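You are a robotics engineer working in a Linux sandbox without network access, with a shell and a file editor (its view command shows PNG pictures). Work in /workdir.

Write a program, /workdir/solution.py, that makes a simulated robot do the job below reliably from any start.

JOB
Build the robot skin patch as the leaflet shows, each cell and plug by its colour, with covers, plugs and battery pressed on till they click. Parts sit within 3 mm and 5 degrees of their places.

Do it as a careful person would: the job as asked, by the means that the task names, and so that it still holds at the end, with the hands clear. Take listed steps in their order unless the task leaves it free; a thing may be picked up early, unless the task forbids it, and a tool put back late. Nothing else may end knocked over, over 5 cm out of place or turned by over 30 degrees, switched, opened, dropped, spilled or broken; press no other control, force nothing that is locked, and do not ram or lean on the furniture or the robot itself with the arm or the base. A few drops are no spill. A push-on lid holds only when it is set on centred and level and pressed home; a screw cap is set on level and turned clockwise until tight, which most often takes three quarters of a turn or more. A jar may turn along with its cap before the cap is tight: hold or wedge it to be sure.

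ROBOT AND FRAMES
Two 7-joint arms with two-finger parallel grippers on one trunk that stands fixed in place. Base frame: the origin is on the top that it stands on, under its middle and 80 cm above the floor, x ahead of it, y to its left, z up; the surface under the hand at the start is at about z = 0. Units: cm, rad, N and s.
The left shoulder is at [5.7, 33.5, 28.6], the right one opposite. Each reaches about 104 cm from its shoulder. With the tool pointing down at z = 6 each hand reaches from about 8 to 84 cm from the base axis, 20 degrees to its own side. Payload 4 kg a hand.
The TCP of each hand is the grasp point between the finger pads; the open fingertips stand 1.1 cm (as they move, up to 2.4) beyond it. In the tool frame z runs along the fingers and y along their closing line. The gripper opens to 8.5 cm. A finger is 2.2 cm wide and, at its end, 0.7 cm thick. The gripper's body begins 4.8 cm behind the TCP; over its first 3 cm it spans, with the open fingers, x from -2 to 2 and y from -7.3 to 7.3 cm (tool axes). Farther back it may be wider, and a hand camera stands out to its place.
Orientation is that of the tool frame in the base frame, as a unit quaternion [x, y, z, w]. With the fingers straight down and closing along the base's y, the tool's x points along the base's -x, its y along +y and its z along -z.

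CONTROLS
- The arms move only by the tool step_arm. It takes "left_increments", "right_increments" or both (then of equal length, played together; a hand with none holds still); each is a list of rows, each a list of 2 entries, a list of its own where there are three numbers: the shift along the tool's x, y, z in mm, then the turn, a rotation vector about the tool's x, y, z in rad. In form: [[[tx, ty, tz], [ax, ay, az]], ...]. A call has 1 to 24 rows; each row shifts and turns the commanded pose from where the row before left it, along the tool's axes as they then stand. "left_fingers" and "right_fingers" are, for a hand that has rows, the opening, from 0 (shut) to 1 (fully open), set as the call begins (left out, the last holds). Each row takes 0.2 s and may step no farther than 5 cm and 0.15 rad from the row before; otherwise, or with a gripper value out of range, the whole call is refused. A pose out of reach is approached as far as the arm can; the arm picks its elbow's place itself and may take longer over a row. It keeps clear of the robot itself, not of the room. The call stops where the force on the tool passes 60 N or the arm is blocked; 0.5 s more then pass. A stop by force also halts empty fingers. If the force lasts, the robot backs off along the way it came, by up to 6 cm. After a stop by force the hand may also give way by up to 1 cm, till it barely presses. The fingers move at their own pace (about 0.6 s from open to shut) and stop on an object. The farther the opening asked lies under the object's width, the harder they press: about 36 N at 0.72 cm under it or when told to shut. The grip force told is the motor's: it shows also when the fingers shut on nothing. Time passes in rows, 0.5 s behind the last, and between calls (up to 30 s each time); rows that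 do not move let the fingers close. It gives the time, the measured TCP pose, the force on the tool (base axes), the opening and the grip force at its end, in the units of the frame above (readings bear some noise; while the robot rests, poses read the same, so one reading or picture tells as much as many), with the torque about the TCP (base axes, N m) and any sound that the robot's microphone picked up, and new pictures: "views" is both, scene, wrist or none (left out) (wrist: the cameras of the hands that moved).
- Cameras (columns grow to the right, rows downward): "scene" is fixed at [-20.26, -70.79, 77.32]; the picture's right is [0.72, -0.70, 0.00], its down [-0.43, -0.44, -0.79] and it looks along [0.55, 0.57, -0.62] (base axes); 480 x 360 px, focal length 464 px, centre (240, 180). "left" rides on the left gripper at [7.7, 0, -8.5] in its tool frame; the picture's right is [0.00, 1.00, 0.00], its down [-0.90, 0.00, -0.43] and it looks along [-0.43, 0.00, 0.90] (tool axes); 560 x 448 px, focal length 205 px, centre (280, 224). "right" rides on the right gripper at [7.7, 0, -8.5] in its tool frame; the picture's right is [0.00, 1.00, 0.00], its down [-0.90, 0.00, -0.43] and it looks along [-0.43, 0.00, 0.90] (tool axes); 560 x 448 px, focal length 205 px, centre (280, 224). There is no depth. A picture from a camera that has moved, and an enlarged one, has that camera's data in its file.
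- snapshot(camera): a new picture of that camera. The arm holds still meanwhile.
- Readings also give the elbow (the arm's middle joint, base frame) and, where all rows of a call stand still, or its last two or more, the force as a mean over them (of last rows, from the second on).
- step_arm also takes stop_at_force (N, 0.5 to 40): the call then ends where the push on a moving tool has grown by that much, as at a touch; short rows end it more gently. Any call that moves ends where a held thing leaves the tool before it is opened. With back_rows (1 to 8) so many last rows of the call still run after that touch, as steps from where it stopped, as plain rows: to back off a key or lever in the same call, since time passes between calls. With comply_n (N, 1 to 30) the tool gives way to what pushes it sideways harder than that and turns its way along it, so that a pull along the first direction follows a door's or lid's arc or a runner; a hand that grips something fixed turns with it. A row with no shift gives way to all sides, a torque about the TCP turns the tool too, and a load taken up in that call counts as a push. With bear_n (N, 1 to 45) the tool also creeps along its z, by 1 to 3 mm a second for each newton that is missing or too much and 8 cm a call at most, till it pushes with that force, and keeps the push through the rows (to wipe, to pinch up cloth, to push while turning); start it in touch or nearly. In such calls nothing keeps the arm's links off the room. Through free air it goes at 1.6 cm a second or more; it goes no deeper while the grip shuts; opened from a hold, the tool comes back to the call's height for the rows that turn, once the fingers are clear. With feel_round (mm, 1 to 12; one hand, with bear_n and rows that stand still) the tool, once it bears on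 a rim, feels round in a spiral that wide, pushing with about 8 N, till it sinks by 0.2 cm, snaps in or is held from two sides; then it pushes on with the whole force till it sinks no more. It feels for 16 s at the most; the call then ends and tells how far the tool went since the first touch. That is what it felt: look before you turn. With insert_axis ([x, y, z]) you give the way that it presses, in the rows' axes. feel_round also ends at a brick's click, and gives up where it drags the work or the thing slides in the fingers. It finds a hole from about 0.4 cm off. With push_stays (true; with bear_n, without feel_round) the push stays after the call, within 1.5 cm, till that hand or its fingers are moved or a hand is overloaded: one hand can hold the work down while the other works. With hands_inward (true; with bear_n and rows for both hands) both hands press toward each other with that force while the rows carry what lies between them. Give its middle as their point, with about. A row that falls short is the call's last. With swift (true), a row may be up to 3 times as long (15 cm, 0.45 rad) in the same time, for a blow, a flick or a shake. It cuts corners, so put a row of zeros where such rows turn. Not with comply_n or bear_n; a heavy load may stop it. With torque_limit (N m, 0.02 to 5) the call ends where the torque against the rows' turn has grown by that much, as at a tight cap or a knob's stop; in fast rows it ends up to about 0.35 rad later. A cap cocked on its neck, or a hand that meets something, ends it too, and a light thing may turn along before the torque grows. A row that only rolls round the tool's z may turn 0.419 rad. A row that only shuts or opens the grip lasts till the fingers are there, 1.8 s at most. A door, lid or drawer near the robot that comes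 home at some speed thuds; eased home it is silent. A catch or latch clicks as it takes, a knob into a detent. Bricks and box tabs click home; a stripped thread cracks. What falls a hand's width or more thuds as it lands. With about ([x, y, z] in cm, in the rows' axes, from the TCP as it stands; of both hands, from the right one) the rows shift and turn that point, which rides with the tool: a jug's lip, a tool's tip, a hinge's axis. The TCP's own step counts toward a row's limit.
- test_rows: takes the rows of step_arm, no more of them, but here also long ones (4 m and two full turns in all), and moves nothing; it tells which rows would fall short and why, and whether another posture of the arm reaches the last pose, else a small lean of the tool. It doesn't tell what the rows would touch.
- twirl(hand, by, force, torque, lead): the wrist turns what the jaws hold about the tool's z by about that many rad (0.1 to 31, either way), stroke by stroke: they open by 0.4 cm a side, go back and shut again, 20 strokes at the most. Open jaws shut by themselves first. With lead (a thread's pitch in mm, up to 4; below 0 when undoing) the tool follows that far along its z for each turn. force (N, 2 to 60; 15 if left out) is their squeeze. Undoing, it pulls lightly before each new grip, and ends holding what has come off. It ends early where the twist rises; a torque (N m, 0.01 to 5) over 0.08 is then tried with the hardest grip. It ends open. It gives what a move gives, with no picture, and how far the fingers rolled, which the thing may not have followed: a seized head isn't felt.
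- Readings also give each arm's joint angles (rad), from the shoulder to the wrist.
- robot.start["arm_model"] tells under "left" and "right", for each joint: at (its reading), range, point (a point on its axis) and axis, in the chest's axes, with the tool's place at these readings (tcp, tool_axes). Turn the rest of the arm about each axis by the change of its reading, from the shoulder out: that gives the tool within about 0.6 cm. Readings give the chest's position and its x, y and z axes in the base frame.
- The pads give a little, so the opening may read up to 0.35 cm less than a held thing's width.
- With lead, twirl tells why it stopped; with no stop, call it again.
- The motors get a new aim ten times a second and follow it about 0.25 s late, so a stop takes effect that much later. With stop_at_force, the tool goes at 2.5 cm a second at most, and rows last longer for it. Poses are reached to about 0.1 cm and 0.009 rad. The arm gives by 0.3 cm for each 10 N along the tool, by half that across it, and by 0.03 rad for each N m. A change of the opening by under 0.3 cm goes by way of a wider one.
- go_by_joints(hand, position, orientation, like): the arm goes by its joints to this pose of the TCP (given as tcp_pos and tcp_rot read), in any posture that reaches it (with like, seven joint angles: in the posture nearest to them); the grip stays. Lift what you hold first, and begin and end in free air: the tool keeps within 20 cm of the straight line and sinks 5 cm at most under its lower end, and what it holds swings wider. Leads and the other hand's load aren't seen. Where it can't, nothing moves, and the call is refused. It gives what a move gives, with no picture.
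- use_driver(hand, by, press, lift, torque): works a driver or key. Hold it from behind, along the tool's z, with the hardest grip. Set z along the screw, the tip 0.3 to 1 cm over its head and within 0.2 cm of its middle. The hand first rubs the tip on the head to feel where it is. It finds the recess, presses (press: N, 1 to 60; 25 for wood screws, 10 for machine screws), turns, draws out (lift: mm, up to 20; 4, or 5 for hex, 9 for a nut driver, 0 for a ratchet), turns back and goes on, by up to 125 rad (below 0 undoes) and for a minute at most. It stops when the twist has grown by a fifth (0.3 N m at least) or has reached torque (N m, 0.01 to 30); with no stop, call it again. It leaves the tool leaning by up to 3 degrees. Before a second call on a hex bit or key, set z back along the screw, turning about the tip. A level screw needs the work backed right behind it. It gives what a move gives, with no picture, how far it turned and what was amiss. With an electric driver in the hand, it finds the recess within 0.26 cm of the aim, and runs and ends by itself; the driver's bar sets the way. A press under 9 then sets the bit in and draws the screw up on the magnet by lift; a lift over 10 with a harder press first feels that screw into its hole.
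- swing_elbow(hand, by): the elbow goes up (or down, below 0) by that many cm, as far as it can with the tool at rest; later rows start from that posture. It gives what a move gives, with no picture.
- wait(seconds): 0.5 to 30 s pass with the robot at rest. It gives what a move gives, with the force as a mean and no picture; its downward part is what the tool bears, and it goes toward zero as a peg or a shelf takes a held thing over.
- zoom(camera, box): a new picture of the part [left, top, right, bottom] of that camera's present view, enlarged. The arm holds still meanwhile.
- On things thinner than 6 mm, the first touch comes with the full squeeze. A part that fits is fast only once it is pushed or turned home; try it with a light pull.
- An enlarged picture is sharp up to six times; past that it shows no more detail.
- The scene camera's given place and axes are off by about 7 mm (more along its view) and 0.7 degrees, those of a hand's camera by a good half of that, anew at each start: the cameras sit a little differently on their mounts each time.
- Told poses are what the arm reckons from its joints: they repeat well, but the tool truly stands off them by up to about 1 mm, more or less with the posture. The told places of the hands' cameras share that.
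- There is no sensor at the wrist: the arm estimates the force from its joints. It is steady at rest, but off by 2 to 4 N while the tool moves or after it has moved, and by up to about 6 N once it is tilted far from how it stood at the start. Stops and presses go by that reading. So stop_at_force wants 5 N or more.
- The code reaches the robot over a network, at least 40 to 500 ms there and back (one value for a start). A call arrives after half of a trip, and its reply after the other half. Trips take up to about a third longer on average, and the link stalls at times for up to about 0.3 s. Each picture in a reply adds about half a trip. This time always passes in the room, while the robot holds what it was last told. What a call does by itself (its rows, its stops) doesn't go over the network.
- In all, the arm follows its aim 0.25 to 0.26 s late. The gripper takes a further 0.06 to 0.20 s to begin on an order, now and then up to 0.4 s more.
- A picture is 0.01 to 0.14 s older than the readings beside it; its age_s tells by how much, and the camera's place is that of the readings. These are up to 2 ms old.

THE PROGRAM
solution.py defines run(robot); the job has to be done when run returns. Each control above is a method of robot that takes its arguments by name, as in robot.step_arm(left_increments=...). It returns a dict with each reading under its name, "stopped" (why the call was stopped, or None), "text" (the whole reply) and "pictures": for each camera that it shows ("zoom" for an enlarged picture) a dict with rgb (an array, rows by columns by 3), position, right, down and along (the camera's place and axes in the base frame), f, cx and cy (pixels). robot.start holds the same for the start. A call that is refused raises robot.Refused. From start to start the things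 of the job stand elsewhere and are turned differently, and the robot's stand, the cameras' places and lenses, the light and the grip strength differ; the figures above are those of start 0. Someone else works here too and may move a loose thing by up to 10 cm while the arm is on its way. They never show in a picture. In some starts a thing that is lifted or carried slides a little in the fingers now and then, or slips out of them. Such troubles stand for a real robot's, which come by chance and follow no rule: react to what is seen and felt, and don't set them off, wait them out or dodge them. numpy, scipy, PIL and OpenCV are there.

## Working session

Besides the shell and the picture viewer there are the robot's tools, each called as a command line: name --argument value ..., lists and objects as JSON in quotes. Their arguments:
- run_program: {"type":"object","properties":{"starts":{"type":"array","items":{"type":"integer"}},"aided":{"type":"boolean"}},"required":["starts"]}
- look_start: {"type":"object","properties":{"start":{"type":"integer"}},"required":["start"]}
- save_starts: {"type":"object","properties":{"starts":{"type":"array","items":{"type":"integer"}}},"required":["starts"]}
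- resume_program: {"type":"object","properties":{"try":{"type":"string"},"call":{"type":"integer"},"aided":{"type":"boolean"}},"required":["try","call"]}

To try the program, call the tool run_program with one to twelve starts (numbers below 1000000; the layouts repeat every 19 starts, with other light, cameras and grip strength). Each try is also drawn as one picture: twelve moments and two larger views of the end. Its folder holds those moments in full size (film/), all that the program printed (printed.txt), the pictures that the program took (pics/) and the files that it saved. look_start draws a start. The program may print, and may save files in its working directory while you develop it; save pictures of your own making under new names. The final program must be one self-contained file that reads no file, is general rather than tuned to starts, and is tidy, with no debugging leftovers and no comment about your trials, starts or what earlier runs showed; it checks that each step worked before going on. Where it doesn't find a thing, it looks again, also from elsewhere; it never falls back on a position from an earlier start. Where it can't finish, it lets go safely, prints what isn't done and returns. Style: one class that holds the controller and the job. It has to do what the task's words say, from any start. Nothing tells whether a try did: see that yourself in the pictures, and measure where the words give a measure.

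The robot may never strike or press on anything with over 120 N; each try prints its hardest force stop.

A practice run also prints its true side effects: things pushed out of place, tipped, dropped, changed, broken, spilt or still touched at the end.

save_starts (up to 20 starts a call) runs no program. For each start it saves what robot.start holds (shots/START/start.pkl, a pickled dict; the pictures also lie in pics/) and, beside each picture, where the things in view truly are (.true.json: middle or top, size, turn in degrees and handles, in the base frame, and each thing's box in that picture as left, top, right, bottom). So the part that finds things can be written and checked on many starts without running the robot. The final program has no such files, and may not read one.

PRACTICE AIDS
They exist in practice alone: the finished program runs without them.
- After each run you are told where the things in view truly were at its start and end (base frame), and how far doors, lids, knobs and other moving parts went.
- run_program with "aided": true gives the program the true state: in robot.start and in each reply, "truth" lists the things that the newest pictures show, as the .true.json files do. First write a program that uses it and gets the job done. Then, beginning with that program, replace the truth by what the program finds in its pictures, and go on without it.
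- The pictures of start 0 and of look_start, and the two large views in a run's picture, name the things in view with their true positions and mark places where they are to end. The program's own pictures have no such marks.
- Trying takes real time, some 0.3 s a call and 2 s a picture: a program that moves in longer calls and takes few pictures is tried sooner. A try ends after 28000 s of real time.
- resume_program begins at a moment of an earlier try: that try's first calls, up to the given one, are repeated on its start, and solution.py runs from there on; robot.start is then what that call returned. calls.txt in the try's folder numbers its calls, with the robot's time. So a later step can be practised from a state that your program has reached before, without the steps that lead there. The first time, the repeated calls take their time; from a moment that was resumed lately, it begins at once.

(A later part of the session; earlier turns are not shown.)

View /workdir/tmp/a.png

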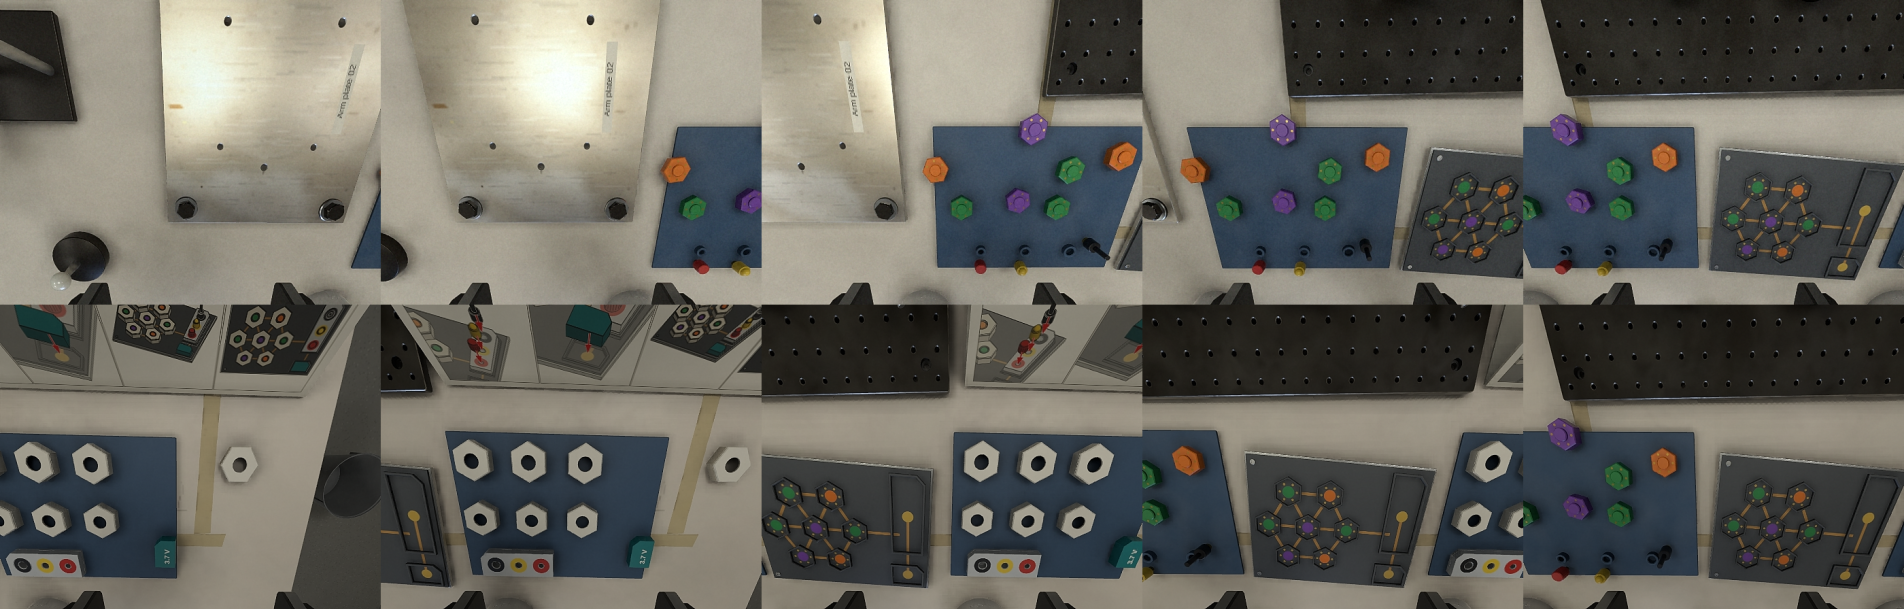

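```bash
cd /workdir; ls; ls src runs; wc -l src/*.py; cat src/a_geom.py src/b_view.py
```

```text
ba0.py
base.py
dev.py
kin0.py
pics
runs
shots
solution.py
src
start0
survey.py
t1.py
t2.py
t3.py
t4.py
t5.py
t6.py
t7.py
tmp
tools.py
runs:
002_start0
003_start0
004_start0
004_start1
005_start10
005_start2
005_start3
005_start4
005_start5
005_start6
005_start7
005_start8
005_start9
006_start11
006_start12
006_start13
006_start14
006_start15
006_start16
006_start17
006_start18
007_start0
008_start0
009_start0
010_start3

src:
a_geom.py
b_view.py
c_parts.py
collect.py
e_plan.py
exp1.py
exp2.py
exp3.py
expx.py
f_ctrl.py
  178 src/a_geom.py
  124 src/b_view.py
   71 src/c_parts.py
   19 src/collect.py
  203 src/e_plan.py
   75 src/exp1.py
   66 src/exp2.py
   80 src/exp3.py
   34 src/expx.py
  125 src/f_ctrl.py
  975 total
import re
from functools import lru_cache
from itertools import permutations, product
from types import SimpleNamespace as Record

import cv2
import numpy as np
from scipy.ndimage import gaussian_filter1d
from scipy.optimize import least_squares
from scipy.spatial.transform import Rotation

UP = np.array([0.0, 0.0, 1.0])


# ---------------------------------------------------------------- poses (4 x 4, cm)

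def pose(xyz=(0, 0, 0), turn=(0, 0, 0)):
    """A pose from a place and a rotation vector."""
    T = np.eye(4)
    T[:3, :3] = cv2.Rodrigues(np.array(turn, float))[0]
    T[:3, 3] = xyz
    return T


def spin(angle):
    return pose(turn=(0, 0, angle))


def lean(angle):
    return pose(turn=(0, angle, 0))


def shifted(T, by):
    return pose(by) @ T


def inv(T):
    out = np.eye(4)
    out[:3, :3] = T[:3, :3].T
    out[:3, 3] = -T[:3, :3].T @ T[:3, 3]
    return out


def apply(T, points):
    return np.asarray(points, float) @ T[:3, :3].T + T[:3, 3]


def turn_of(T):
    return Rotation.from_matrix(T[:3, :3]).as_rotvec()


def gap(A, B):
    """Distance and angle between two poses."""
    return np.linalg.norm(A[:3, 3] - B[:3, 3]), np.linalg.norm(turn_of(inv(A) @ B))


def between(A, B, share):
    T = A @ pose(turn=share * turn_of(inv(A) @ B))
    T[:3, 3] += share * (B[:3, 3] - A[:3, 3])
    return T


def swing(a, b):
    """The shortest turn from the direction a to the direction b."""
    axis = np.cross(a, b)
    return pose(turn=unit(axis) * np.arctan2(np.linalg.norm(axis), np.dot(a, b)))


def unit(v):
    v = np.asarray(v, float)
    return v / np.maximum(np.linalg.norm(v, axis=-1, keepdims=True), 1e-9)


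def wrap(angle):
    return (angle + np.pi) % (2 * np.pi) - np.pi


def tool_down(xyz, heading, tilt=0.0):
    """The tool pointing down with its camera toward heading; a positive tilt lowers the camera."""
    return pose(xyz) @ spin(heading) @ lean(tilt) @ pose(turn=(np.pi, 0, 0))


# ---------------------------------------------------------------- shapes

def ngon(radius, n=40, phase=0.0):
    a = phase + 2 * np.pi * np.arange(n) / n
    return radius * np.c_[np.cos(a), np.sin(a)]


def hexagon(across):
    """A hexagon with flats that face along x."""
    return ngon(across / np.sqrt(3), 6, np.pi / 6)


def keyed(width, length, cut):
    """A rectangle with its (+x, +y) corner cut off."""
    x, y = width / 2, length / 2
    return np.array([[-x, -y], [x, -y], [x, y - cut], [x - cut, y], [-x, y]])


def rectangle(width, length):
    return np.array([[-1, -1], [1, -1], [1, 1], [-1, 1]]) * [width / 2, length / 2]


def at_height(outline, z):
    return np.c_[outline, np.full(len(outline), z)]


def edge_samples(starts, ends, side1, side2, smooth, spacing):
    """Rows of point, direction, the two faces' normals and whether the edge shows only as an outline."""
    rows = []
    for a, b, n1, n2 in zip(starts, ends, side1, side2):
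        count = max(1, int(np.linalg.norm(b - a) / spacing))
        points = a + ((np.arange(count) + 0.5) / count)[:, None] * (b - a)
        rows.append(np.c_[points, np.tile(np.r_[unit(b - a), n1, n2, smooth], (count, 1))])
    return np.vstack(rows)


def mark(outline, z, spacing=0.15):
    """The edge of a flat mark on an upward face."""
    ring = at_height(outline, z)
    ups = np.tile(UP, (len(ring), 1))
    return edge_samples(ring, np.roll(ring, -1, 0), ups, ups, 0, spacing)


def solid(*rings, spacing=0.15, dome=None):
    """A convex solid from (outline, height) rings, bottom first; rings from index dome on are rounded."""
    rings = [at_height(outline, z) for outline, z in rings]
    n = len(rings[0])
    bands = [unit(np.cross(np.roll(a, -1, 0) - a, b - a)) for a, b in zip(rings, rings[1:])]
    faces = [np.tile(-UP, (n, 1))] + bands + [np.tile(UP, (n, 1))]
    edges = [edge_samples(ring, np.roll(ring, -1, 0), faces[k], faces[k + 1], dome is not None and k >= dome, spacing)
             for k, ring in enumerate(rings)]
    edges += [edge_samples(a, b, band, np.roll(band, 1, 0), n > 8, spacing)
              for a, b, band in zip(rings, rings[1:], bands) if np.linalg.norm(b[0] - a[0]) > spacing]
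    normals = np.vstack([-UP] + bands + [UP])
    anchors = np.vstack([rings[0][0]] + rings[:-1] + [rings[-1][0]])
    corners = np.vstack(rings)
    middle = (corners.min(0) + corners.max(0)) / 2
    return Record(edges=np.vstack(edges), normals=normals, offsets=(normals * anchors).sum(1), corners=corners,
                  middle=middle, radius=np.linalg.norm(corners - middle, axis=1).max())


def shape(solids, marks=()):
    return Record(solids=solids, edges=np.vstack([s.edges for s in solids] + list(marks)))


def moved_edges(edges, T):
    out = edges.copy()
    out[:, :12] = (edges[:, :12].reshape(-1, 4, 3) @ T[:3, :3].T).reshape(-1, 12)
    out[:, :3] += T[:3, 3]
    return out


def moved_shape(model, T):
    solids = []
    for s in model.solids:
        normals = s.normals @ T[:3, :3].T
        solids.append(Record(normals=normals, offsets=s.offsets + normals @ T[:3, 3], middle=apply(T, s.middle), radius=s.radius))
    return Record(solids=solids, edges=moved_edges(model.edges, T))


def hidden(points, eye, blockers, margin):
    """Which points have one of the blockers, (pose, solids) pairs grown by margin, between them and the eye."""
    out = np.zeros(len(points), bool)
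    for T, solids in blockers:
        back = inv(T)
        P, E = apply(back, points), apply(back, eye)
        ways = unit(E - P)
        for s in solids:
            near = np.flatnonzero(~out & (np.linalg.norm(np.cross(s.middle - P, ways), axis=1) < s.radius + 2 * abs(margin)))
            depth = s.offsets + margin - P[near] @ s.normals.T
            rate = (E - P[near]) @ s.normals.T
            t = depth / np.where(np.abs(rate) < 1e-9, 1e-9, rate)
            enter = np.where(rate < 0, t, 0).max(1, initial=0)
            leave = np.where(rate >= 0, t, 1).min(1, initial=1)
            out[near[enter < leave]] = True
    return out


# ---------------------------------------------------------------- pictures

def camera_pose(picture):
    return pose(picture["position"], Rotation.from_matrix(np.c_[picture["right"], picture["down"], picture["along"]]).as_rotvec())


def make_view(picture, correction, tool, hand, white):
    """A picture with its camera's corrected pose, the hand that stands in the way and the colour of white."""
    T = camera_pose(picture) @ correction
    tones = picture["rgb"].astype(np.float32)
    slope = np.linalg.norm(gaussian_filter1d(cv2.blur(tones, (1, 3))[::8], 1.0, axis=1, order=1), axis=2)
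    grain = 3.5 * np.percentile(slope / np.sqrt(tones[::8].mean(2) + 20), 40) + 0.02
    return Record(rgb=picture["rgb"], tones=tones, grain=grain, white=white, pose=T, back=inv(T), eye=T[:3, 3], f=picture["f"],
                  centre=np.array([picture["cx"], picture["cy"]]), tool=tool, hand=[(tool, hand)])


def project(view, points):
    q = apply(view.back, points)
    return view.centre + view.f * q[..., :2] / np.maximum(q[..., 2:], 1e-3)


def on_level(view, pixels, z):
    """Where the rays through these pixels meet the height z."""
    pixels = np.asarray(pixels, float)
    rays = np.concatenate([(pixels - view.centre) / view.f, np.ones(pixels.shape[:-1] + (1,))], -1) @ view.pose[:3, :3].T
    return view.eye + rays * (z - view.eye[2]) / np.minimum(rays[..., 2:], -1e-3)


def sample(image, pixels):
    grid = (pixels - 0.5).astype(np.float32)
    return cv2.remap(image, grid[..., 0], grid[..., 1], cv2.INTER_LINEAR, borderMode=cv2.BORDER_REPLICATE)


def inside(view, pixels, border=3):
    return ((pixels > border) & (pixels < np.array(view.rgb.shape[1::-1]) - border)).all(-1)


def scan_edges(view, model, T, reach, blockers):
    """Looks across each visible edge of the model for the picture's edges, up to reach cm away."""
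    edges = moved_edges(model.edges, T)
    sight = unit(view.eye - edges[:, :3])
    facing1, facing2 = (edges[:, 6:9] * sight).sum(1) > 0, (edges[:, 9:12] * sight).sum(1) > 0
    shown = np.where(edges[:, 12] > 0, facing1 != facing2, facing1 | facing2)
    shown &= inside(view, project(view, edges[:, :3])) & (np.abs((edges[:, 3:6] * sight).sum(1)) < 0.97)
    index = np.flatnonzero(shown)
    P = edges[index, :3]
    index = index[~(hidden(P, view.eye, [(T, model.solids)], -0.01) | hidden(P, view.eye, view.hand + blockers, 0.08))]
    if len(index) < 8:
        return None
    P, along = edges[index, :3], edges[index, 3:6]
    pixels = project(view, P)
    along = unit(project(view, P + 0.01 * along) - pixels)
    across = along[:, ::-1] * [1, -1]
    scale = view.f / np.median(apply(view.back, P)[:, 2])
    half = int(reach * scale) + 4
    steps = np.arange(-half, half + 1.0)
    lines = pixels[:, None] + steps[None, :, None] * across[:, None]
    stride = max(1.0, 0.03 * scale)
    profile = sum(sample(view.tones, lines + k * stride * along[:, None]) for k in (-1, 0, 1)) / 3
    slope = np.linalg.norm(gaussian_filter1d(profile, 1.0, axis=1, order=1), axis=2)
    before, here, after = slope[:, :-2], slope[:, 1:-1], slope[:, 2:]
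    contrast = here / np.sqrt(profile[:, 1:-1].mean(2) + 20)
    peaks = np.where((here > before) & (here >= after), contrast, 0)
    offsets = steps[1:-1] + 0.5 * (before - after) / np.minimum(before - 2 * here + after, -1e-9)
    best = np.argsort(-peaks, axis=1)[:, :6]
    strength = np.take_along_axis(peaks, best, 1)
    floor = view.grain
    weights = strength ** 2 / (strength ** 2 + floor ** 2) * (0.5 + 0.5 * strength / (strength + 5 * floor))
    places = (pixels * across).sum(1)[:, None] + np.take_along_axis(np.clip(offsets, -half, half), best, 1)
    return Record(view=view, index=index, points=model.edges[index, :3], across=across, places=places,
                  weights=weights, scale=scale)


def misses(scan, T):
    """How far, in cm, each found edge lies from the model's edge at pose T."""
    return (scan.places - (project(scan.view, apply(T, scan.points)) * scan.across).sum(1)[:, None]) / scan.scale


def support(scans, T):
    """The share of the model's visible edges that the pictures confirm."""
    return np.mean([(s.weights * np.exp(-0.5 * (misses(s, T) / (0.01 + 0.6 / s.scale)) ** 2)).max(1).mean() for s in scans])


def settle(scans, T, widths, prior, stiffness):
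    """Moves the pose onto the found edges, matching them within ever smaller widths."""
    for width in widths:
        H = np.zeros((6, 6))
        g = np.zeros(6)
        for s in scans:
            sigma = max(width, 0.006 + 0.45 / s.scale)
            miss = misses(s, T)
            share = s.weights * np.exp(-0.5 * (miss / sigma) ** 2)
            share /= share.sum(1, keepdims=True) + 0.15
            P = apply(T, s.points)
            q = apply(s.view.back, P)
            slope = np.c_[s.across, -(s.across * q[:, :2]).sum(1) / q[:, 2]] * (s.view.f / s.scale / q[:, 2:])
            slope = slope @ s.view.back[:3, :3]
            J = np.c_[slope, np.cross(P - T[:3, 3], slope)] / (3 * sigma)
            H += J.T @ (J * share.sum(1)[:, None])
            g += J.T @ (share * miss).sum(1) / (3 * sigma)
        off = np.r_[prior[:3, 3] - T[:3, 3], cv2.Rodrigues(prior[:3, :3] @ T[:3, :3].T)[0].ravel()]
        step = np.linalg.solve(H + stiffness, g + stiffness @ off)
        T = pose(T[:3, 3] + step[:3], step[3:]) @ pose(-T[:3, 3]) @ T
    return T


def leeway(shift, turn, axes=np.eye(4)):
    """How firmly a fit keeps to its prior: the spreads of place and turn along the given axes."""
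    R = np.kron(np.eye(2), axes[:3, :3])
    return R @ np.diag(1 / np.r_[np.ones(3) * shift, np.ones(3) * turn] ** 2) @ R.T


def fit(views, model, T, reach, stiffness, blockers=(), prior=None):
    """The model's pose near T that best fits the pictures' edges, and how well it does."""
    prior = T if prior is None else prior
    for span in (reach, reach / 2.5, reach / 6):
        scans = [s for s in (scan_edges(v, model, T, 1.5 * span + 0.05, list(blockers)) for v in views) if s]
        if not scans:
            return T, 0.0
        T = settle(scans, T, np.geomspace(span / 2, span / 10, 6), prior, stiffness)
    T = settle(scans, T, [0] * 4, prior, stiffness)
    return T, support(scans, T)
```

```bash
cd /workdir; cat src/c_parts.py src/e_plan.py
```

```text
# ---------------------------------------------------------------- the kit (a part's origin is under its middle)

DECK, WALLS, MAT = 1.42, 2.0, 0.6
SEATS = np.vstack([[0, 0], ngon(5.6, 6)]) + [-4.0, 0]
HUB_POCKET, BATTERY_POCKET = np.array([9.2, 2.79]), np.array([9.2, -6.78])
SOCKETS = {"red": (-3.64, 0.49), "yellow": (-0.21, 0.57), "black": (3.23, 0.7)}
CELL_COLOURS = ("green", "orange", "purple")


def rod(radius, low, high, bevel=0.0):
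    rings = [(ngon(radius, 24), low), (ngon(radius, 24), high - bevel)]
    return solid(*rings, *([(ngon(radius - bevel, 24), high)] if bevel else []))


def trace(a, b, trim):
    """The two long edges of a copper trace from a to b, without its ends."""
    edges = mark(rectangle(np.linalg.norm(b - a) - 2 * trim, 0.41), 0, 0.2)
    return moved_edges(edges[np.abs(edges[:, 3]) > 0.5], pose([*(a + b) / 2, 0], [0, 0, np.arctan2(*(b - a)[::-1])]))


def make_kind(name, colour, model, grip, order, clicks=False, entry=0.5):
    """A kind of part: grip is the width, first heading, half length and height range of its gripping faces,
    order the number of turns that leave it the same, and entry how far it sinks from first touch to home."""
    corners = np.vstack([s.corners for s in model.solids])
    width, heading, half, low, high = grip
    return Record(name=name, colour=colour, model=model, corners=corners, width=width, heading=heading, half=half,
                  low=low, high=high, middle=np.array([0, 0, (low + high) / 2]), order=order, clicks=clicks, entry=entry,
                  radius=np.linalg.norm(corners[:, :2], axis=1).max())


def make_plug(colour, pin, radius, *top):
    tip = solid((ngon(pin - 0.1, 24), 0), (ngon(pin, 24), 0.1), (ngon(pin, 24), 1.0))
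    model = shape([tip, rod(radius, 1.0, 2.72, 0.1), *top])
    return make_kind(colour + " plug", colour, model, (1.7, 0, 0, 1.0, 2.62), 24, True, 1.0)


CELL_SHAPE = shape([solid((hexagon(2.81), 0), (hexagon(3.01), 0.1), (hexagon(3.01), 1.385), (hexagon(2.81), 1.485)),
                    rod(0.76, 1.485, 1.83, 0.1)], [mark(ngon(0.145, 8) + dot, 1.485) for dot in ngon(1.153, 6)])
CELLS = {colour: make_kind(colour + " cell", colour, CELL_SHAPE, (3.0, np.pi / 2, 0.87, 0.1, 1.39), 6) for colour in CELL_COLOURS}
COVER = make_kind("cover", "white", shape([solid((hexagon(4.19), 0), (hexagon(4.19), 1.72), (hexagon(3.95), 1.845))],
                                          [mark(ngon(0.905, 30), 1.845)]), (4.16, np.pi / 2, 1.2, 0, 1.72), 6, True, 1.5)
HUB = make_kind("hub", "white", shape([solid((keyed(4.0, 10.88, 0.9), 0), (keyed(4.0, 10.88, 0.9), 1.69))],
                                      [mark(ngon(r, 30) + [0, y], 1.69) for y, mouth in SOCKETS.values() for r in (1.265, mouth)]),
                (4.0, np.pi / 2, 4.5, 0, 1.69), 1)
BATTERY = make_kind("battery", "teal", shape([solid((keyed(4.43, 3.02, 0.9), 0), (keyed(4.43, 3.02, 0.9), 1.86))]),
                    (3.0, 0, 1.3, 0, 1.86), 1, True)
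PLUGS = {"red": make_plug("red", 0.34, 0.87),
         "yellow": make_plug("yellow", 0.43, 0.85, solid(*[(ngon(0.61 * np.cos(a), 24), 2.8 + 0.61 * np.sin(a))
                                                           for a in np.linspace(-0.13, 1.4, 6)], dome=1)),
         "black": make_plug("black", 0.52, 0.85, rod(0.33, 2.72, 5.72))}
HOLDER = make_kind("holder", "blue", shape([rod(1.0, 0, 1.0, 0.07)], [mark(ngon(0.6, 24), 0.87)]), (2.0, 0, 0, 0, 1.0), 24)
CARRIER = shape([], [mark(ngon(0.81, 20) + spot, 0) for spot in [*SEATS, HUB_POCKET, BATTERY_POCKET]]
                + [mark(ngon(0.178, 6) + seat + dot, 0) for seat in SEATS for dot in ngon(1.148, 6)]
                + [trace(a, b, 2.15) for k, a in enumerate(SEATS) for b in SEATS[:k] if np.linalg.norm(a - b) < 6]
                + [trace(SEATS[1] + [2.2, 0], np.array([6.4, 0]), 0), trace(HUB_POCKET - [0, 1], HUB_POCKET - [0, 5], 0)])


def leaflet_steps(seat_colours):
    """The leaflet's steps in order, each a list of slots: a kind of part and its pose on the carrier."""
    steps = [[(CELLS[colour], [*seat, 0]) for seat, colour in zip(SEATS, seat_colours)],
             [(COVER, [*seat, 0]) for seat in SEATS],
             [(HUB, [*HUB_POCKET, 0])],
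             [(PLUGS[colour], [*(HUB_POCKET + [0, y]), 0.69]) for colour, (y, _) in SOCKETS.items()],
             [(BATTERY, [*BATTERY_POCKET, 0])]]
    return [[Record(kind=kind, pose=pose(xyz), filled=False, fast=False, tries=0) for kind, xyz in step] for step in steps]


def middle_of(part):
    return apply(part.pose, part.kind.middle)


# ---------------------------------------------------------------- the arms

SIDES = {"left": 1, "right": -1}
SHOULDERS = {hand: np.array([6.0, 33.0 * side, 28.58]) for hand, side in SIDES.items()}
UPPER_ARM, FOREARM, WRIST = 42.08, 31.43, 30.95
CAMERA_MOUNT = pose([7.7, 0, -8.45], [-0.349, -0.349, 1.543])
FULL_OPENING, PICK_PLAY, PLACE_PLAY = 8.5, 0.9, 0.5


def fingertip(width):
    """How far the fingertips stand beyond the TCP at this opening."""
    return np.sqrt(5.75 ** 2 - (width / 2 - 0.565) ** 2) - 3.3


def hand_boxes(width):
    """The x, y and z ranges of the boxes that enclose the fingers, and of those for the rest of the hand."""
    h, t = width / 2, fingertip(width)
    finger = [((-1.1, 1.1), (h, h + 0.65), (t - 3.75, t)), ((-0.75, 0.75), (h + 0.65, h + 1.25), (t - 3.75, t - 0.7)),
              ((-1.45, 1.45), (h, h + 1.9), (t - 5.8, t - 3.75))]
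    link = [((-1.45, 1.45), (h + 1.9, h + 3.3), (t - 5.8, t - 4.3)), ((-2, 2), (1, 6.3 + width / 8), (-9.3, t - 5.8))]
    body = [((-3.75, 3.75), (-3.75, 3.75), (-26, -9.8)), ((-4.8, 4.8), (-4.8, 4.8), (-36, -26)), ((-5.5, -3), (-1.6, 1.6), (-12.2, -8.2)),
            ((3.7, 10), (-1.4, 1.4), (-12.6, -8.2)), ((3, 8.1), (-4.6, 4.6), (-17.3, -13.2))]
    both = lambda boxes: boxes + [(x, (-y[1], -y[0]), z) for x, y, z in boxes]
    return both(finger), both(link) + body


def box_points(boxes, spacing):
    """Points on the faces of the boxes."""
    points = []
    for box in boxes:
        grid = np.stack(np.meshgrid(*[np.linspace(a, b, int((b - a) / spacing) + 2) for a, b in box]), -1).reshape(-1, 3)
        points.append(grid[np.isclose(grid[:, :, None], np.array(box)).any((1, 2))])
    return np.vstack(points)


@lru_cache(maxsize=None)
def hand_points(width):
    fingers, rest = hand_boxes(width)
    return box_points(fingers, 0.4), box_points(rest, 1.3)


@lru_cache(maxsize=None)
def hand_solids(width):
    """The parts of the hand that its own camera sees."""
    fingers, rest = hand_boxes(width)
    outline = lambda x, y: np.array([[x[0], y[0]], [x[1], y[0]], [x[1], y[1]], [x[0], y[1]]])
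    return [solid((outline(x, y), z[0]), (outline(x, y), z[1]), spacing=9) for x, y, z in fingers + rest[:4]]


def posture(hand, T):
    """The joint angles, with the elbow straight over the reach, that put the tool at T (which may be a stack of poses)."""
    wrist = T[..., :3, 3] - WRIST * T[..., :3, 2] - SHOULDERS[hand]
    reach = np.linalg.norm(wrist, axis=-1)
    elbow = np.arccos(np.clip((reach ** 2 - UPPER_ARM ** 2 - FOREARM ** 2) / (2 * UPPER_ARM * FOREARM), -1, 1))
    azimuth = np.arctan2(wrist[..., 1], wrist[..., 0])
    shoulder = np.arccos(wrist[..., 2] / reach) - np.arctan2(FOREARM * np.sin(elbow), UPPER_ARM + FOREARM * np.cos(elbow))
    forearm = Rotation.from_euler("ZY", np.c_[np.ravel(azimuth), np.ravel(shoulder + elbow)]).as_matrix()
    R = forearm.reshape(T.shape[:-2] + (3, 3)).swapaxes(-1, -2) @ T[..., :3, :3] * [-1, -1, 1]
    sign = np.where(R[..., 0, 2] < 0, -1, 1)
    yaw, bend = np.arctan2(sign * R[..., 1, 2], sign * R[..., 0, 2]), sign * np.arccos(np.clip(R[..., 2, 2], -1, 1))
    roll = np.arctan2(sign * R[..., 2, 1], -sign * R[..., 2, 0])
    side = SIDES[hand]
    return np.stack([-side * azimuth, shoulder, 0 * elbow, elbow, side * yaw, bend, side * roll], -1)


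def strain(hand, T):
    """How awkward the tool pose is for the arm: 0 at ease, infinite out of reach."""
    azimuth, _, _, elbow, yaw, bend, roll = np.moveaxis(posture(hand, T), -1, 0)
    twist = np.maximum(np.abs(yaw + roll), np.abs(roll))
    tilt = np.arccos(np.clip(-T[..., 2, 2], -1, 1))
    cost = (np.clip((elbow - 2.3) / 0.2, 0, None) ** 2 + np.clip(1.3 - elbow, 0, None) + (twist / 2.7) ** 4
            + np.clip(1 - bend / 0.3, 0, 1) + np.clip(np.abs(bend) - 1.5, 0, None) + 0.8 * tilt ** 2)
    reached = (elbow < 2.49) & (elbow > 0.5) & (np.abs(bend) < 1.92) & (twist < 2.8) & (tilt < 1.25) & (np.abs(azimuth) < 2.3)
    return np.where(reached, cost, np.inf)


def stance(hand, xyz, slant, twist):
    """The tool at xyz, its wrist slanted out from over it, turned by twist from having the camera on the far side."""
    back = np.r_[slant, np.sqrt(1 - np.dot(slant, slant))]
    wrist = xyz + WRIST * back - SHOULDERS[hand]
    return pose(xyz) @ swing(UP, back) @ tool_down((0, 0, 0), np.arctan2(wrist[1], wrist[0]) + twist)


def route(hand, A, B):
    """Poses from A to B that keep the wrist within its turning range and far enough from the shoulder."""
    ends = []
    for T in (A, B):
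        rest = inv(stance(hand, T[:3, 3], -T[:2, 2], 0)) @ T
        ends.append(np.r_[T[:3, 3], -T[:2, 2], -np.arctan2(rest[1, 0], rest[0, 0])])
    change = ends[1] - ends[0]
    count = int(np.ceil(max(np.linalg.norm(change[:3]) / 3.2, np.linalg.norm(change[3:]) / 0.11, 1)))
    poses = []
    for k in range(1, count):
        state = ends[0] + change * k / count
        xyz, slant = state[:3], state[3:5]
        wrist = xyz + WRIST * np.r_[slant, np.sqrt(1 - slant @ slant)] - SHOULDERS[hand]
        lacking = np.sqrt(max(26.0 ** 2 - wrist[2] ** 2, 0)) - np.linalg.norm(wrist[:2])
        poses.append(stance(hand, xyz + max(lacking, 0) * unit(wrist * [1, 1, 0]), slant, state[5]))
    return [A] + poses + [B]


# ---------------------------------------------------------------- room and grasps

MAP_CORNER, MAP_SIZE, MAP_CELL = np.array([-15.0, -90.0]), np.array([900, 1800]), 0.1
MARGINS = ((0.1, 0.08), (0.3, 0.14), (0.6, 0.2), (1.2, 0.25))
PLATE = rectangle(25.0, 19.0)
POSTS = [ngon(5.0, 24) + spot for spot in ([6, 33], [6, -33], [0, 0])] + [rectangle(6, 20)]


def make_relief(slabs, parts, far, posts=True):
    """A height map of (outline, height) slabs and parts, also grown by each margin; beyond x = far lies unknown clutter."""
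    slabs = list(slabs) + [(outline, 50.0) for outline in POSTS if posts]
    for part in parts:
        slabs += [(corners[:, :2], corners[:, 2].max()) for corners in (apply(part.pose, s.corners) for s in part.kind.model.solids)]
    heights = np.zeros(MAP_SIZE, np.float32)
    for outline, height in sorted(slabs, key=lambda slab: slab[1]):
        cells = np.round(((outline - MAP_CORNER) / MAP_CELL)[:, ::-1] * 16).astype(np.int32)
        cv2.fillConvexPoly(heights, cv2.convexHull(cells), float(height), shift=4)
    disc = lambda radius: cv2.getStructuringElement(cv2.MORPH_ELLIPSE, (2 * round(radius / MAP_CELL) + 1,) * 2)
    return Record(heights=heights, far=far, grown=np.stack([cv2.dilate(heights, disc(wide)) + high for wide, high in MARGINS], -1))


def map_cells(points):
    cells = np.clip(np.round((points[..., :2] - MAP_CORNER) / MAP_CELL).astype(int), 0, MAP_SIZE - 1)
    return cells[..., 0], cells[..., 1]


def headroom(relief, points):
    """The least height of the points over the map, for each of the margins."""
    return (points[:, 2:] - relief.grown[map_cells(points)]).min(0)


def crowding(relief, T, width):
    """How near the hand at T comes to anything: 0 well clear, infinite in touch."""
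    fingers, rest = hand_points(round(width, 1))
    cost = (np.inf, 2.0, 0.5, 0.1, 0.0)[(headroom(relief, apply(T, fingers)) > 0).sum()]
    if cost < np.inf:
        rest = apply(T, rest)
        overhang = max((rest[:, 0] - 0.55 * rest[:, 2]).max() - relief.far, 0)
        cost += (np.inf, np.inf, np.inf, 0.5, 0.0)[(headroom(relief, rest) > 0).sum()] + (overhang / 2) ** 2
    return cost


def way_out(T):
    """The most upward direction along which a part can slide between the pads of the tool at T."""
    return unit(UP - T[2, 1] * T[:3, 1])


def grip_table(kind):
    """Ways to hold a part, as tool poses in its frame by grip and heading, with the weakness of each grip."""
    xs, zs = np.meshgrid(np.linspace(-kind.half, kind.half, 1 + int(kind.half / 0.05)), np.linspace(kind.low, kind.high, 18))
    face = np.c_[xs.ravel(), 0 * xs.ravel(), zs.ravel()]
    scale = (kind.high - kind.low) * (2 * kind.half / 1.8 if kind.half else 1) / len(face)
    tip, grips, costs = fingertip(kind.width), [], []
    for pitch, depth, side in product(np.arange(-19, 21) * np.pi / 20, np.arange(-0.6, 0.75, 0.1), (0, -0.35, 0.35, -0.7, 0.7)):
        G = tool_down(kind.middle, 0, pitch) @ pose([side, 0, depth - tip])
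        x, _, z = apply(inv(G), face).T
        weights = np.clip(np.minimum(1.1 - np.abs(x), tip - z) / 0.4, 0, 1)
        if weights.sum() * scale > 0.22:
            grips.append(G)
            costs.append(0.5 / min(weights.sum() * scale, 1.1) + abs(np.average(face[:, 0], weights=weights)) + 0.3 * abs(side))
    count = max(kind.order, 2)
    turns = np.array([spin(kind.heading + 2 * np.pi * k / count) for k in range(count)])
    return turns[None] @ np.array(grips)[:, None], np.array(costs)


def plan_move(kind, table, start, goal, relief, hands, failed=()):
    """The easiest way for one of the hands to take a part at start and hold it at goal, or None."""
    grips, weakness = table
    ends = [start @ grips, goal @ grips]
    tip_corners = np.array([[x, y, fingertip(kind.width), 1] for x in (-1.1, 1.1) for y in (-kind.width / 2, kind.width / 2)]).T
    sunk = [(tools[..., 2, :] @ tip_corners).min(-1) < apply(T, kind.corners)[:, 2].min() + 0.1 for tools, T in zip(ends, (start, goal))]
    best, least = None, 14.0
    for hand in hands:
        costs = [np.where(low, np.inf, strain(hand, tools)) for tools, low in zip(ends, sunk)]
        for other, T in failed:
            if other == hand:
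                near = np.linalg.norm(ends[0][..., :3, 3] - T[:3, 3], axis=-1) < 2
                costs[0] += 3 * near * ((ends[0][..., :3, :3] * T[:3, :3]).sum((-1, -2)) > 2.85)
        groups = [np.arange(grips.shape[1])] if kind.order > 1 else [np.array([0]), np.array([1])]
        for headings in groups:
            bounds = weakness + costs[0][:, headings].min(1) + costs[1][:, headings].min(1)
            for k in np.argsort(bounds):
                if bounds[k] >= least:
                    break
                total, tools = weakness[k], []
                for end, cost, play in zip(ends, costs, (PICK_PLAY, PLACE_PLAY)):
                    spent, choice = least - total, None
                    for h in headings[np.argsort(cost[k, headings])]:
                        if cost[k, h] >= spent:
                            break
                        candidate = cost[k, h] + crowding(relief, end[k, h], kind.width + play)
                        if candidate < spent:
                            spent, choice = candidate, end[k, h]
                    if choice is None:
                        break
                    total += spent
                    tools.append(choice)
                if len(tools) == 2:
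                    best, least = Record(hand=hand, pick=tools[0], place=tools[1], goal=goal, cost=total), total
    return best
```

```bash
cd /workdir; cat src/f_ctrl.py src/collect.py dev.py tools.py
```

```text
# ---------------------------------------------------------------- the robot

WIDE_VIEW = [105, 0, 455, 280]
STILL = [[0, 0, 0], [0, 0, 0]]


class SkinPatchBuilder:
    """Drives the two arms and builds the skin patch."""

    def __init__(self, robot):
        self.robot = robot
        self.now = robot.start
        self.sounds = []
        self.aims = {hand: self.tool(hand) for hand in SIDES}
        self.mounts = {hand: inv(self.tool(hand)) @ camera_pose(robot.start["pictures"][hand]) for hand in SIDES}
        self.corrections = {hand: np.eye(4) for hand in SIDES}
        self.whites = {}
        self.active = None
        self.carriers = {}
        self.steps = []
        self.loose = []
        self.mats = {}
        self.tables = {}

    # ------------------------------------------------------------ controller

    def call(self, control, **arguments):
        reply = getattr(self.robot, control)(**arguments)
        for line in reply["text"].splitlines():
            if line.startswith("heard"):
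                self.sounds += re.findall("snap|pop", line)
        if "left_tcp_pos" in reply:
            self.now = reply
        return reply

    def tool(self, hand):
        return pose(self.now[hand + "_tcp_pos"], Rotation.from_quat(self.now[hand + "_tcp_rot"]).as_rotvec())

    def width(self, hand):
        return self.now[hand + "_grip_width"]

    def step(self, hand, rows, **options):
        return self.call("step_arm", **{hand + "_increments": rows}, **options)

    def set_fingers(self, hand, width):
        self.step(hand, [STILL], **{hand + "_fingers": min(width / FULL_OPENING, 1.0)})

    def follow(self, hand, poses, stride=4.0, **options):
        """Moves the tool through the poses and tells whether it got there. Rows add to the commanded pose, kept in aims."""
        path = [self.aims[hand]]
        for B in poses:
            A, (distance, angle) = path[-1], gap(path[-1], B)
            count = int(np.ceil(max(distance / stride, angle / 0.145) - 1e-3))
            path += [between(A, B, (k + 1) / count) for k in range(count)]
        for first in range(0, len(path) - 1, 23):
            leg = path[first:first + 24]
            steps = [inv(A) @ B for A, B in zip(leg, leg[1:])]
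            reply = self.step(hand, [[(10 * s[:3, 3]).tolist(), turn_of(s).tolist()] for s in steps] + [STILL], **options)
            distance, angle = gap(self.tool(hand), leg[-1])
            self.aims[hand] = between(leg[-1], self.tool(hand), 1.0 if reply["stopped"] or distance > 0.16 or angle > 0.02 else 0.25)
            if reply["stopped"] or distance > 1.0 or angle > 0.06:
                return False
        return True

    def rearrange(self, hand, T):
        """Goes to T by the joints, into the posture with the elbow up."""
        try:
            self.call("go_by_joints", hand=hand, position=T[:3, 3].tolist(), like=posture(hand, T).tolist(),
                      orientation=Rotation.from_matrix(T[:3, :3]).as_quat().tolist())
        except self.robot.Refused:
            return False
        self.aims[hand] = self.tool(hand)
        return gap(self.tool(hand), T)[0] < 1.0

    def travel(self, hand, goal, load=None):
        """Goes up as far as the way asks, across and down to goal. A load is the held part's corners in the tool's frame."""
        self.take_turn(hand)
        relief = self.relief(posts=False)
        points = np.vstack([*hand_points(round(self.width(hand), 1))] + ([] if load is None else [load]))
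        poses = route(hand, self.aims[hand], goal)
        level = max(T[2, 3] + max(4.3 - P[:, 2].min(), 0.8 - headroom(relief, P)[-1]) for T, P in ((T, apply(T, points)) for T in poses))
        raised = lambda T, z: shifted(T, UP * max(z - T[2, 3], 0))
        holding = self.width(hand)
        arrived = self.follow(hand, [raised(T, level) for T in poses] + [goal])
        if load is not None and self.width(hand) < holding - 0.4:
            return False
        joints = np.array(self.now[hand + "_joint angles"])
        if not arrived or abs(joints[2]) > 0.9:
            high = max(level + 6, 14)
            self.follow(hand, [raised(self.aims[hand], high)])
            arrived = self.rearrange(hand, raised(goal, high)) and self.follow(hand, [goal])
        return arrived

    def park_pose(self, hand):
        return stance(hand, np.array([26.0, 54.0 * SIDES[hand], 26.0]), np.zeros(2), 0)

    def take_turn(self, hand):
        """Only one hand works at a time; the other stands aside."""
        if self.active not in (hand, None):
            self.travel(self.active, self.park_pose(self.active))
        self.active = hand

    def unfold(self):
        for hand, side in SIDES.items():
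            clear = self.tool(hand)
            clear[:3, 3] = [34, 40 * side, 34]
            self.follow(hand, [clear])
            self.rearrange(hand, self.park_pose(hand))

    def picture(self, hand, target=None, span=None):
        """An enlarged picture from the hand's camera: of span cm around the target, or else of all that the hand leaves free."""
        box = WIDE_VIEW
        if target is not None:
            camera = self.robot.start["pictures"][hand]
            full = np.array(camera["rgb"].shape[1::-1])
            q = apply(inv(self.tool(hand) @ self.mounts[hand] @ self.corrections[hand]), target)
            size = full * np.clip(span * camera["f"] / q[2] / full[1], 1 / 6, 0.7)
            corner = np.clip([camera["cx"], camera["cy"]] + camera["f"] * q[:2] / q[2] - size / 2, 0, full - size)
            box = [*corner.tolist(), *(corner + size).tolist()]
        picture = self.call("zoom", camera=hand, box=box)["pictures"]["zoom"]
        tool = camera_pose(picture) @ inv(self.mounts[hand])
        white = self.whites.setdefault(hand, white_of(picture["rgb"]))
        return make_view(picture, self.corrections[hand], tool, hand_solids(round(self.width(hand), 1)), white)

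    def relief(self, posts=True): return make_relief([],[],50,posts)
def white_of(rgb): return np.ones(3)
import pickle
def run(robot):
    b=SkinPatchBuilder(robot); log=[]; f=open('log.txt','w')
    oc=b.call
    def call(control,**a):
        r=oc(control,**a)
        if control=='zoom': log.append(dict(hand=a['camera'],pic=r['pictures']['zoom'],width=b.width(a['camera']),tag=b.tag))
        else: print(control,r['t'],r['stopped'],r['left_tcp_pos'],r['right_tcp_pos'],np.round(r['left_joint angles'],1),np.round(r['right_joint angles'],1),file=f)
        return r
    b.call=call
    b.unfold()
    for hand,side in SIDES.items():
        for y in (58,44,28,12,0):
            b.tag=y; print(b.travel(hand,tool_down([28,y*side,24],0)),file=f); b.picture(hand)
    b.take_turn('left')
    pickle.dump(dict(log=log,mounts=b.mounts),open('stations.pkl','wb')); f.close()
import pickle, sys, time
from tools import *
def srcs(*names):
    return ''.join(open('/workdir/src/'+n+'.py').read() for n in names)
exec(srcs('a_geom','b_view','c_parts','e_plan'))
def mk(pic, corr=np.eye(4), width=None, white=np.ones(3)*180): return make_view(pic,corr,camera_pose(pic)@inv(CAMERA_MOUNT),[] if width is None else hand_solids(round(width,1)),white)
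def overlay(view, model, T, k=2, blockers=(), im=None, col=(0,255,255), crop=None):
    if im is None: im=cv2.resize(np.clip(255*(view.rgb/255.)**.7,0,255).astype(np.uint8),None,fx=k,fy=k,interpolation=cv2.INTER_CUBIC)
    s=scan_edges(view,model,T,0.05,list(blockers))
    if s:
        for p in project(view,apply(T,s.points)): cv2.circle(im,(int((p[0]*k-.5)*16),int((p[1]*k-.5)*16)),12,col,-1,cv2.LINE_AA,4)
    if crop and s:
        p=project(view,apply(T,s.points))*k; c=(p.min(0)+p.max(0))/2
        im=cv2.getRectSubPix(im,(crop,crop),(float(int(c[0]))-.5,float(int(c[1]))-.5))
    return im
def bundle(views, build, params, T, free, stiff=None, rounds=3, reach=.12, slack=.05, blockers=()):
    """fit shape parameters and pose; each view gets a small free offset"""
    params=dict(params)
    n=len(views); off=np.zeros((n,3))
    for r in range(rounds):
        m=build(**params)
        sc=[scan_edges(v,m,shifted(T,o),reach,list(blockers)) for v,o in zip(views,off)]
        base=m.edges[:,:3]; D=[]
        for k in free:
            e=build(**{**params,k:params[k]+1e-5}).edges[:,:3]
            if e.shape!=base.shape: e=2*base-build(**{**params,k:params[k]-1e-5}).edges[:,:3]
            D.append((e-base)/1e-5)
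        D=np.array(D)
        x=np.zeros(6+3*n+len(free)); x[6:6+3*n]=off.ravel()
        for w in np.geomspace(reach/2,.012,5):
            def ms(x):
                T2=T@pose(x[:3],x[3:6]); out=[]
                for i,s in enumerate(sc):
                    s.points=base[s.index]+np.tensordot(x[6+3*n:],D[:,s.index],1)
                    out.append(misses(s,shifted(T2,x[6+3*i:9+3*i])))
                return np.vstack(out)
            M=ms(x); W=np.vstack([s.weights for s in sc])*np.exp(-.5*(M/w)**2); W/=W.sum(1,keepdims=True)+.15
            x=least_squares(lambda x:np.r_[(ms(x)*np.sqrt(W)).ravel()/.03,x[6:6+3*n]/slack,x[6+3*n:]/.3],x).x
        T=T@pose(x[:3],x[3:6]); off=x[6:6+3*n].reshape(n,3)
        for k,d in zip(free,x[6+3*n:]): params[k]+=d
    return params,T,off
L=pickle.load(open('/workdir/runs/007_start0/exp1.pkl','rb'))
import pickle, json, numpy as np, cv2
from PIL import Image
def load(i): return pickle.load(open(f'/workdir/shots/{i}/start.pkl','rb'))
def sheet(ims, cols, name, scale=1.0):
    h=max(i.shape[0] for i in ims); w=max(i.shape[1] for i in ims)
    rows=(len(ims)+cols-1)//cols
    S=np.zeros((rows*h,cols*w,3),np.uint8)
    for k,i in enumerate(ims):
        S[k//cols*h:k//cols*h+i.shape[0],k%cols*w:k%cols*w+i.shape[1]]=i
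    if scale!=1: S=cv2.resize(S,None,fx=scale,fy=scale,interpolation=cv2.INTER_AREA if scale<1 else cv2.INTER_CUBIC)
    Image.fromarray(S).save(name)
import glob
def survey(i):
    return pickle.load(open(sorted(glob.glob(f'/workdir/runs/00[456]_start{i}/survey.pkl'))[-1],'rb'))
def proj(pic, P):
    d = np.asarray(P, float) - pic['position']
    z = d @ pic['along']
    return np.stack([pic['cx'] + pic['f'] * (d @ pic['right']) / z, pic['cy'] + pic['f'] * (d @ pic['down']) / z], -1)
def ortho(pic, c, yaw, z, w, h, k, grid=1):
    X, Y = np.meshgrid((np.arange(int(w*k))+.5)/k - w/2, h/2-(np.arange(int(h*k))+.5)/k)
    P = np.stack([c[0]+np.cos(yaw)*X-np.sin(yaw)*Y, c[1]+np.sin(yaw)*X+np.cos(yaw)*Y, np.full_like(X,z)],-1)
    uv = (proj(pic,P)-.5).astype(np.float32)
    im = cv2.remap(pic['rgb'], uv[...,0], uv[...,1], cv2.INTER_CUBIC)
    if grid:
        for x in np.arange(-int(w/2),int(w/2)+1,grid):
            for y in np.arange(-int(h/2),int(h/2)+1,grid):
                cv2.circle(im,(int((x+w/2)*k),int((h/2-y)*k)),1 if x and y else 2,(0,255,255),-1)
    return im
def loadpic(path):
    p = {k:(np.array(v) if isinstance(v,list) else v) for k,v in json.load(open(path+'.json')).items()}
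    p['rgb'] = np.array(Image.open(path+'.png').convert('RGB'))
    return p
```

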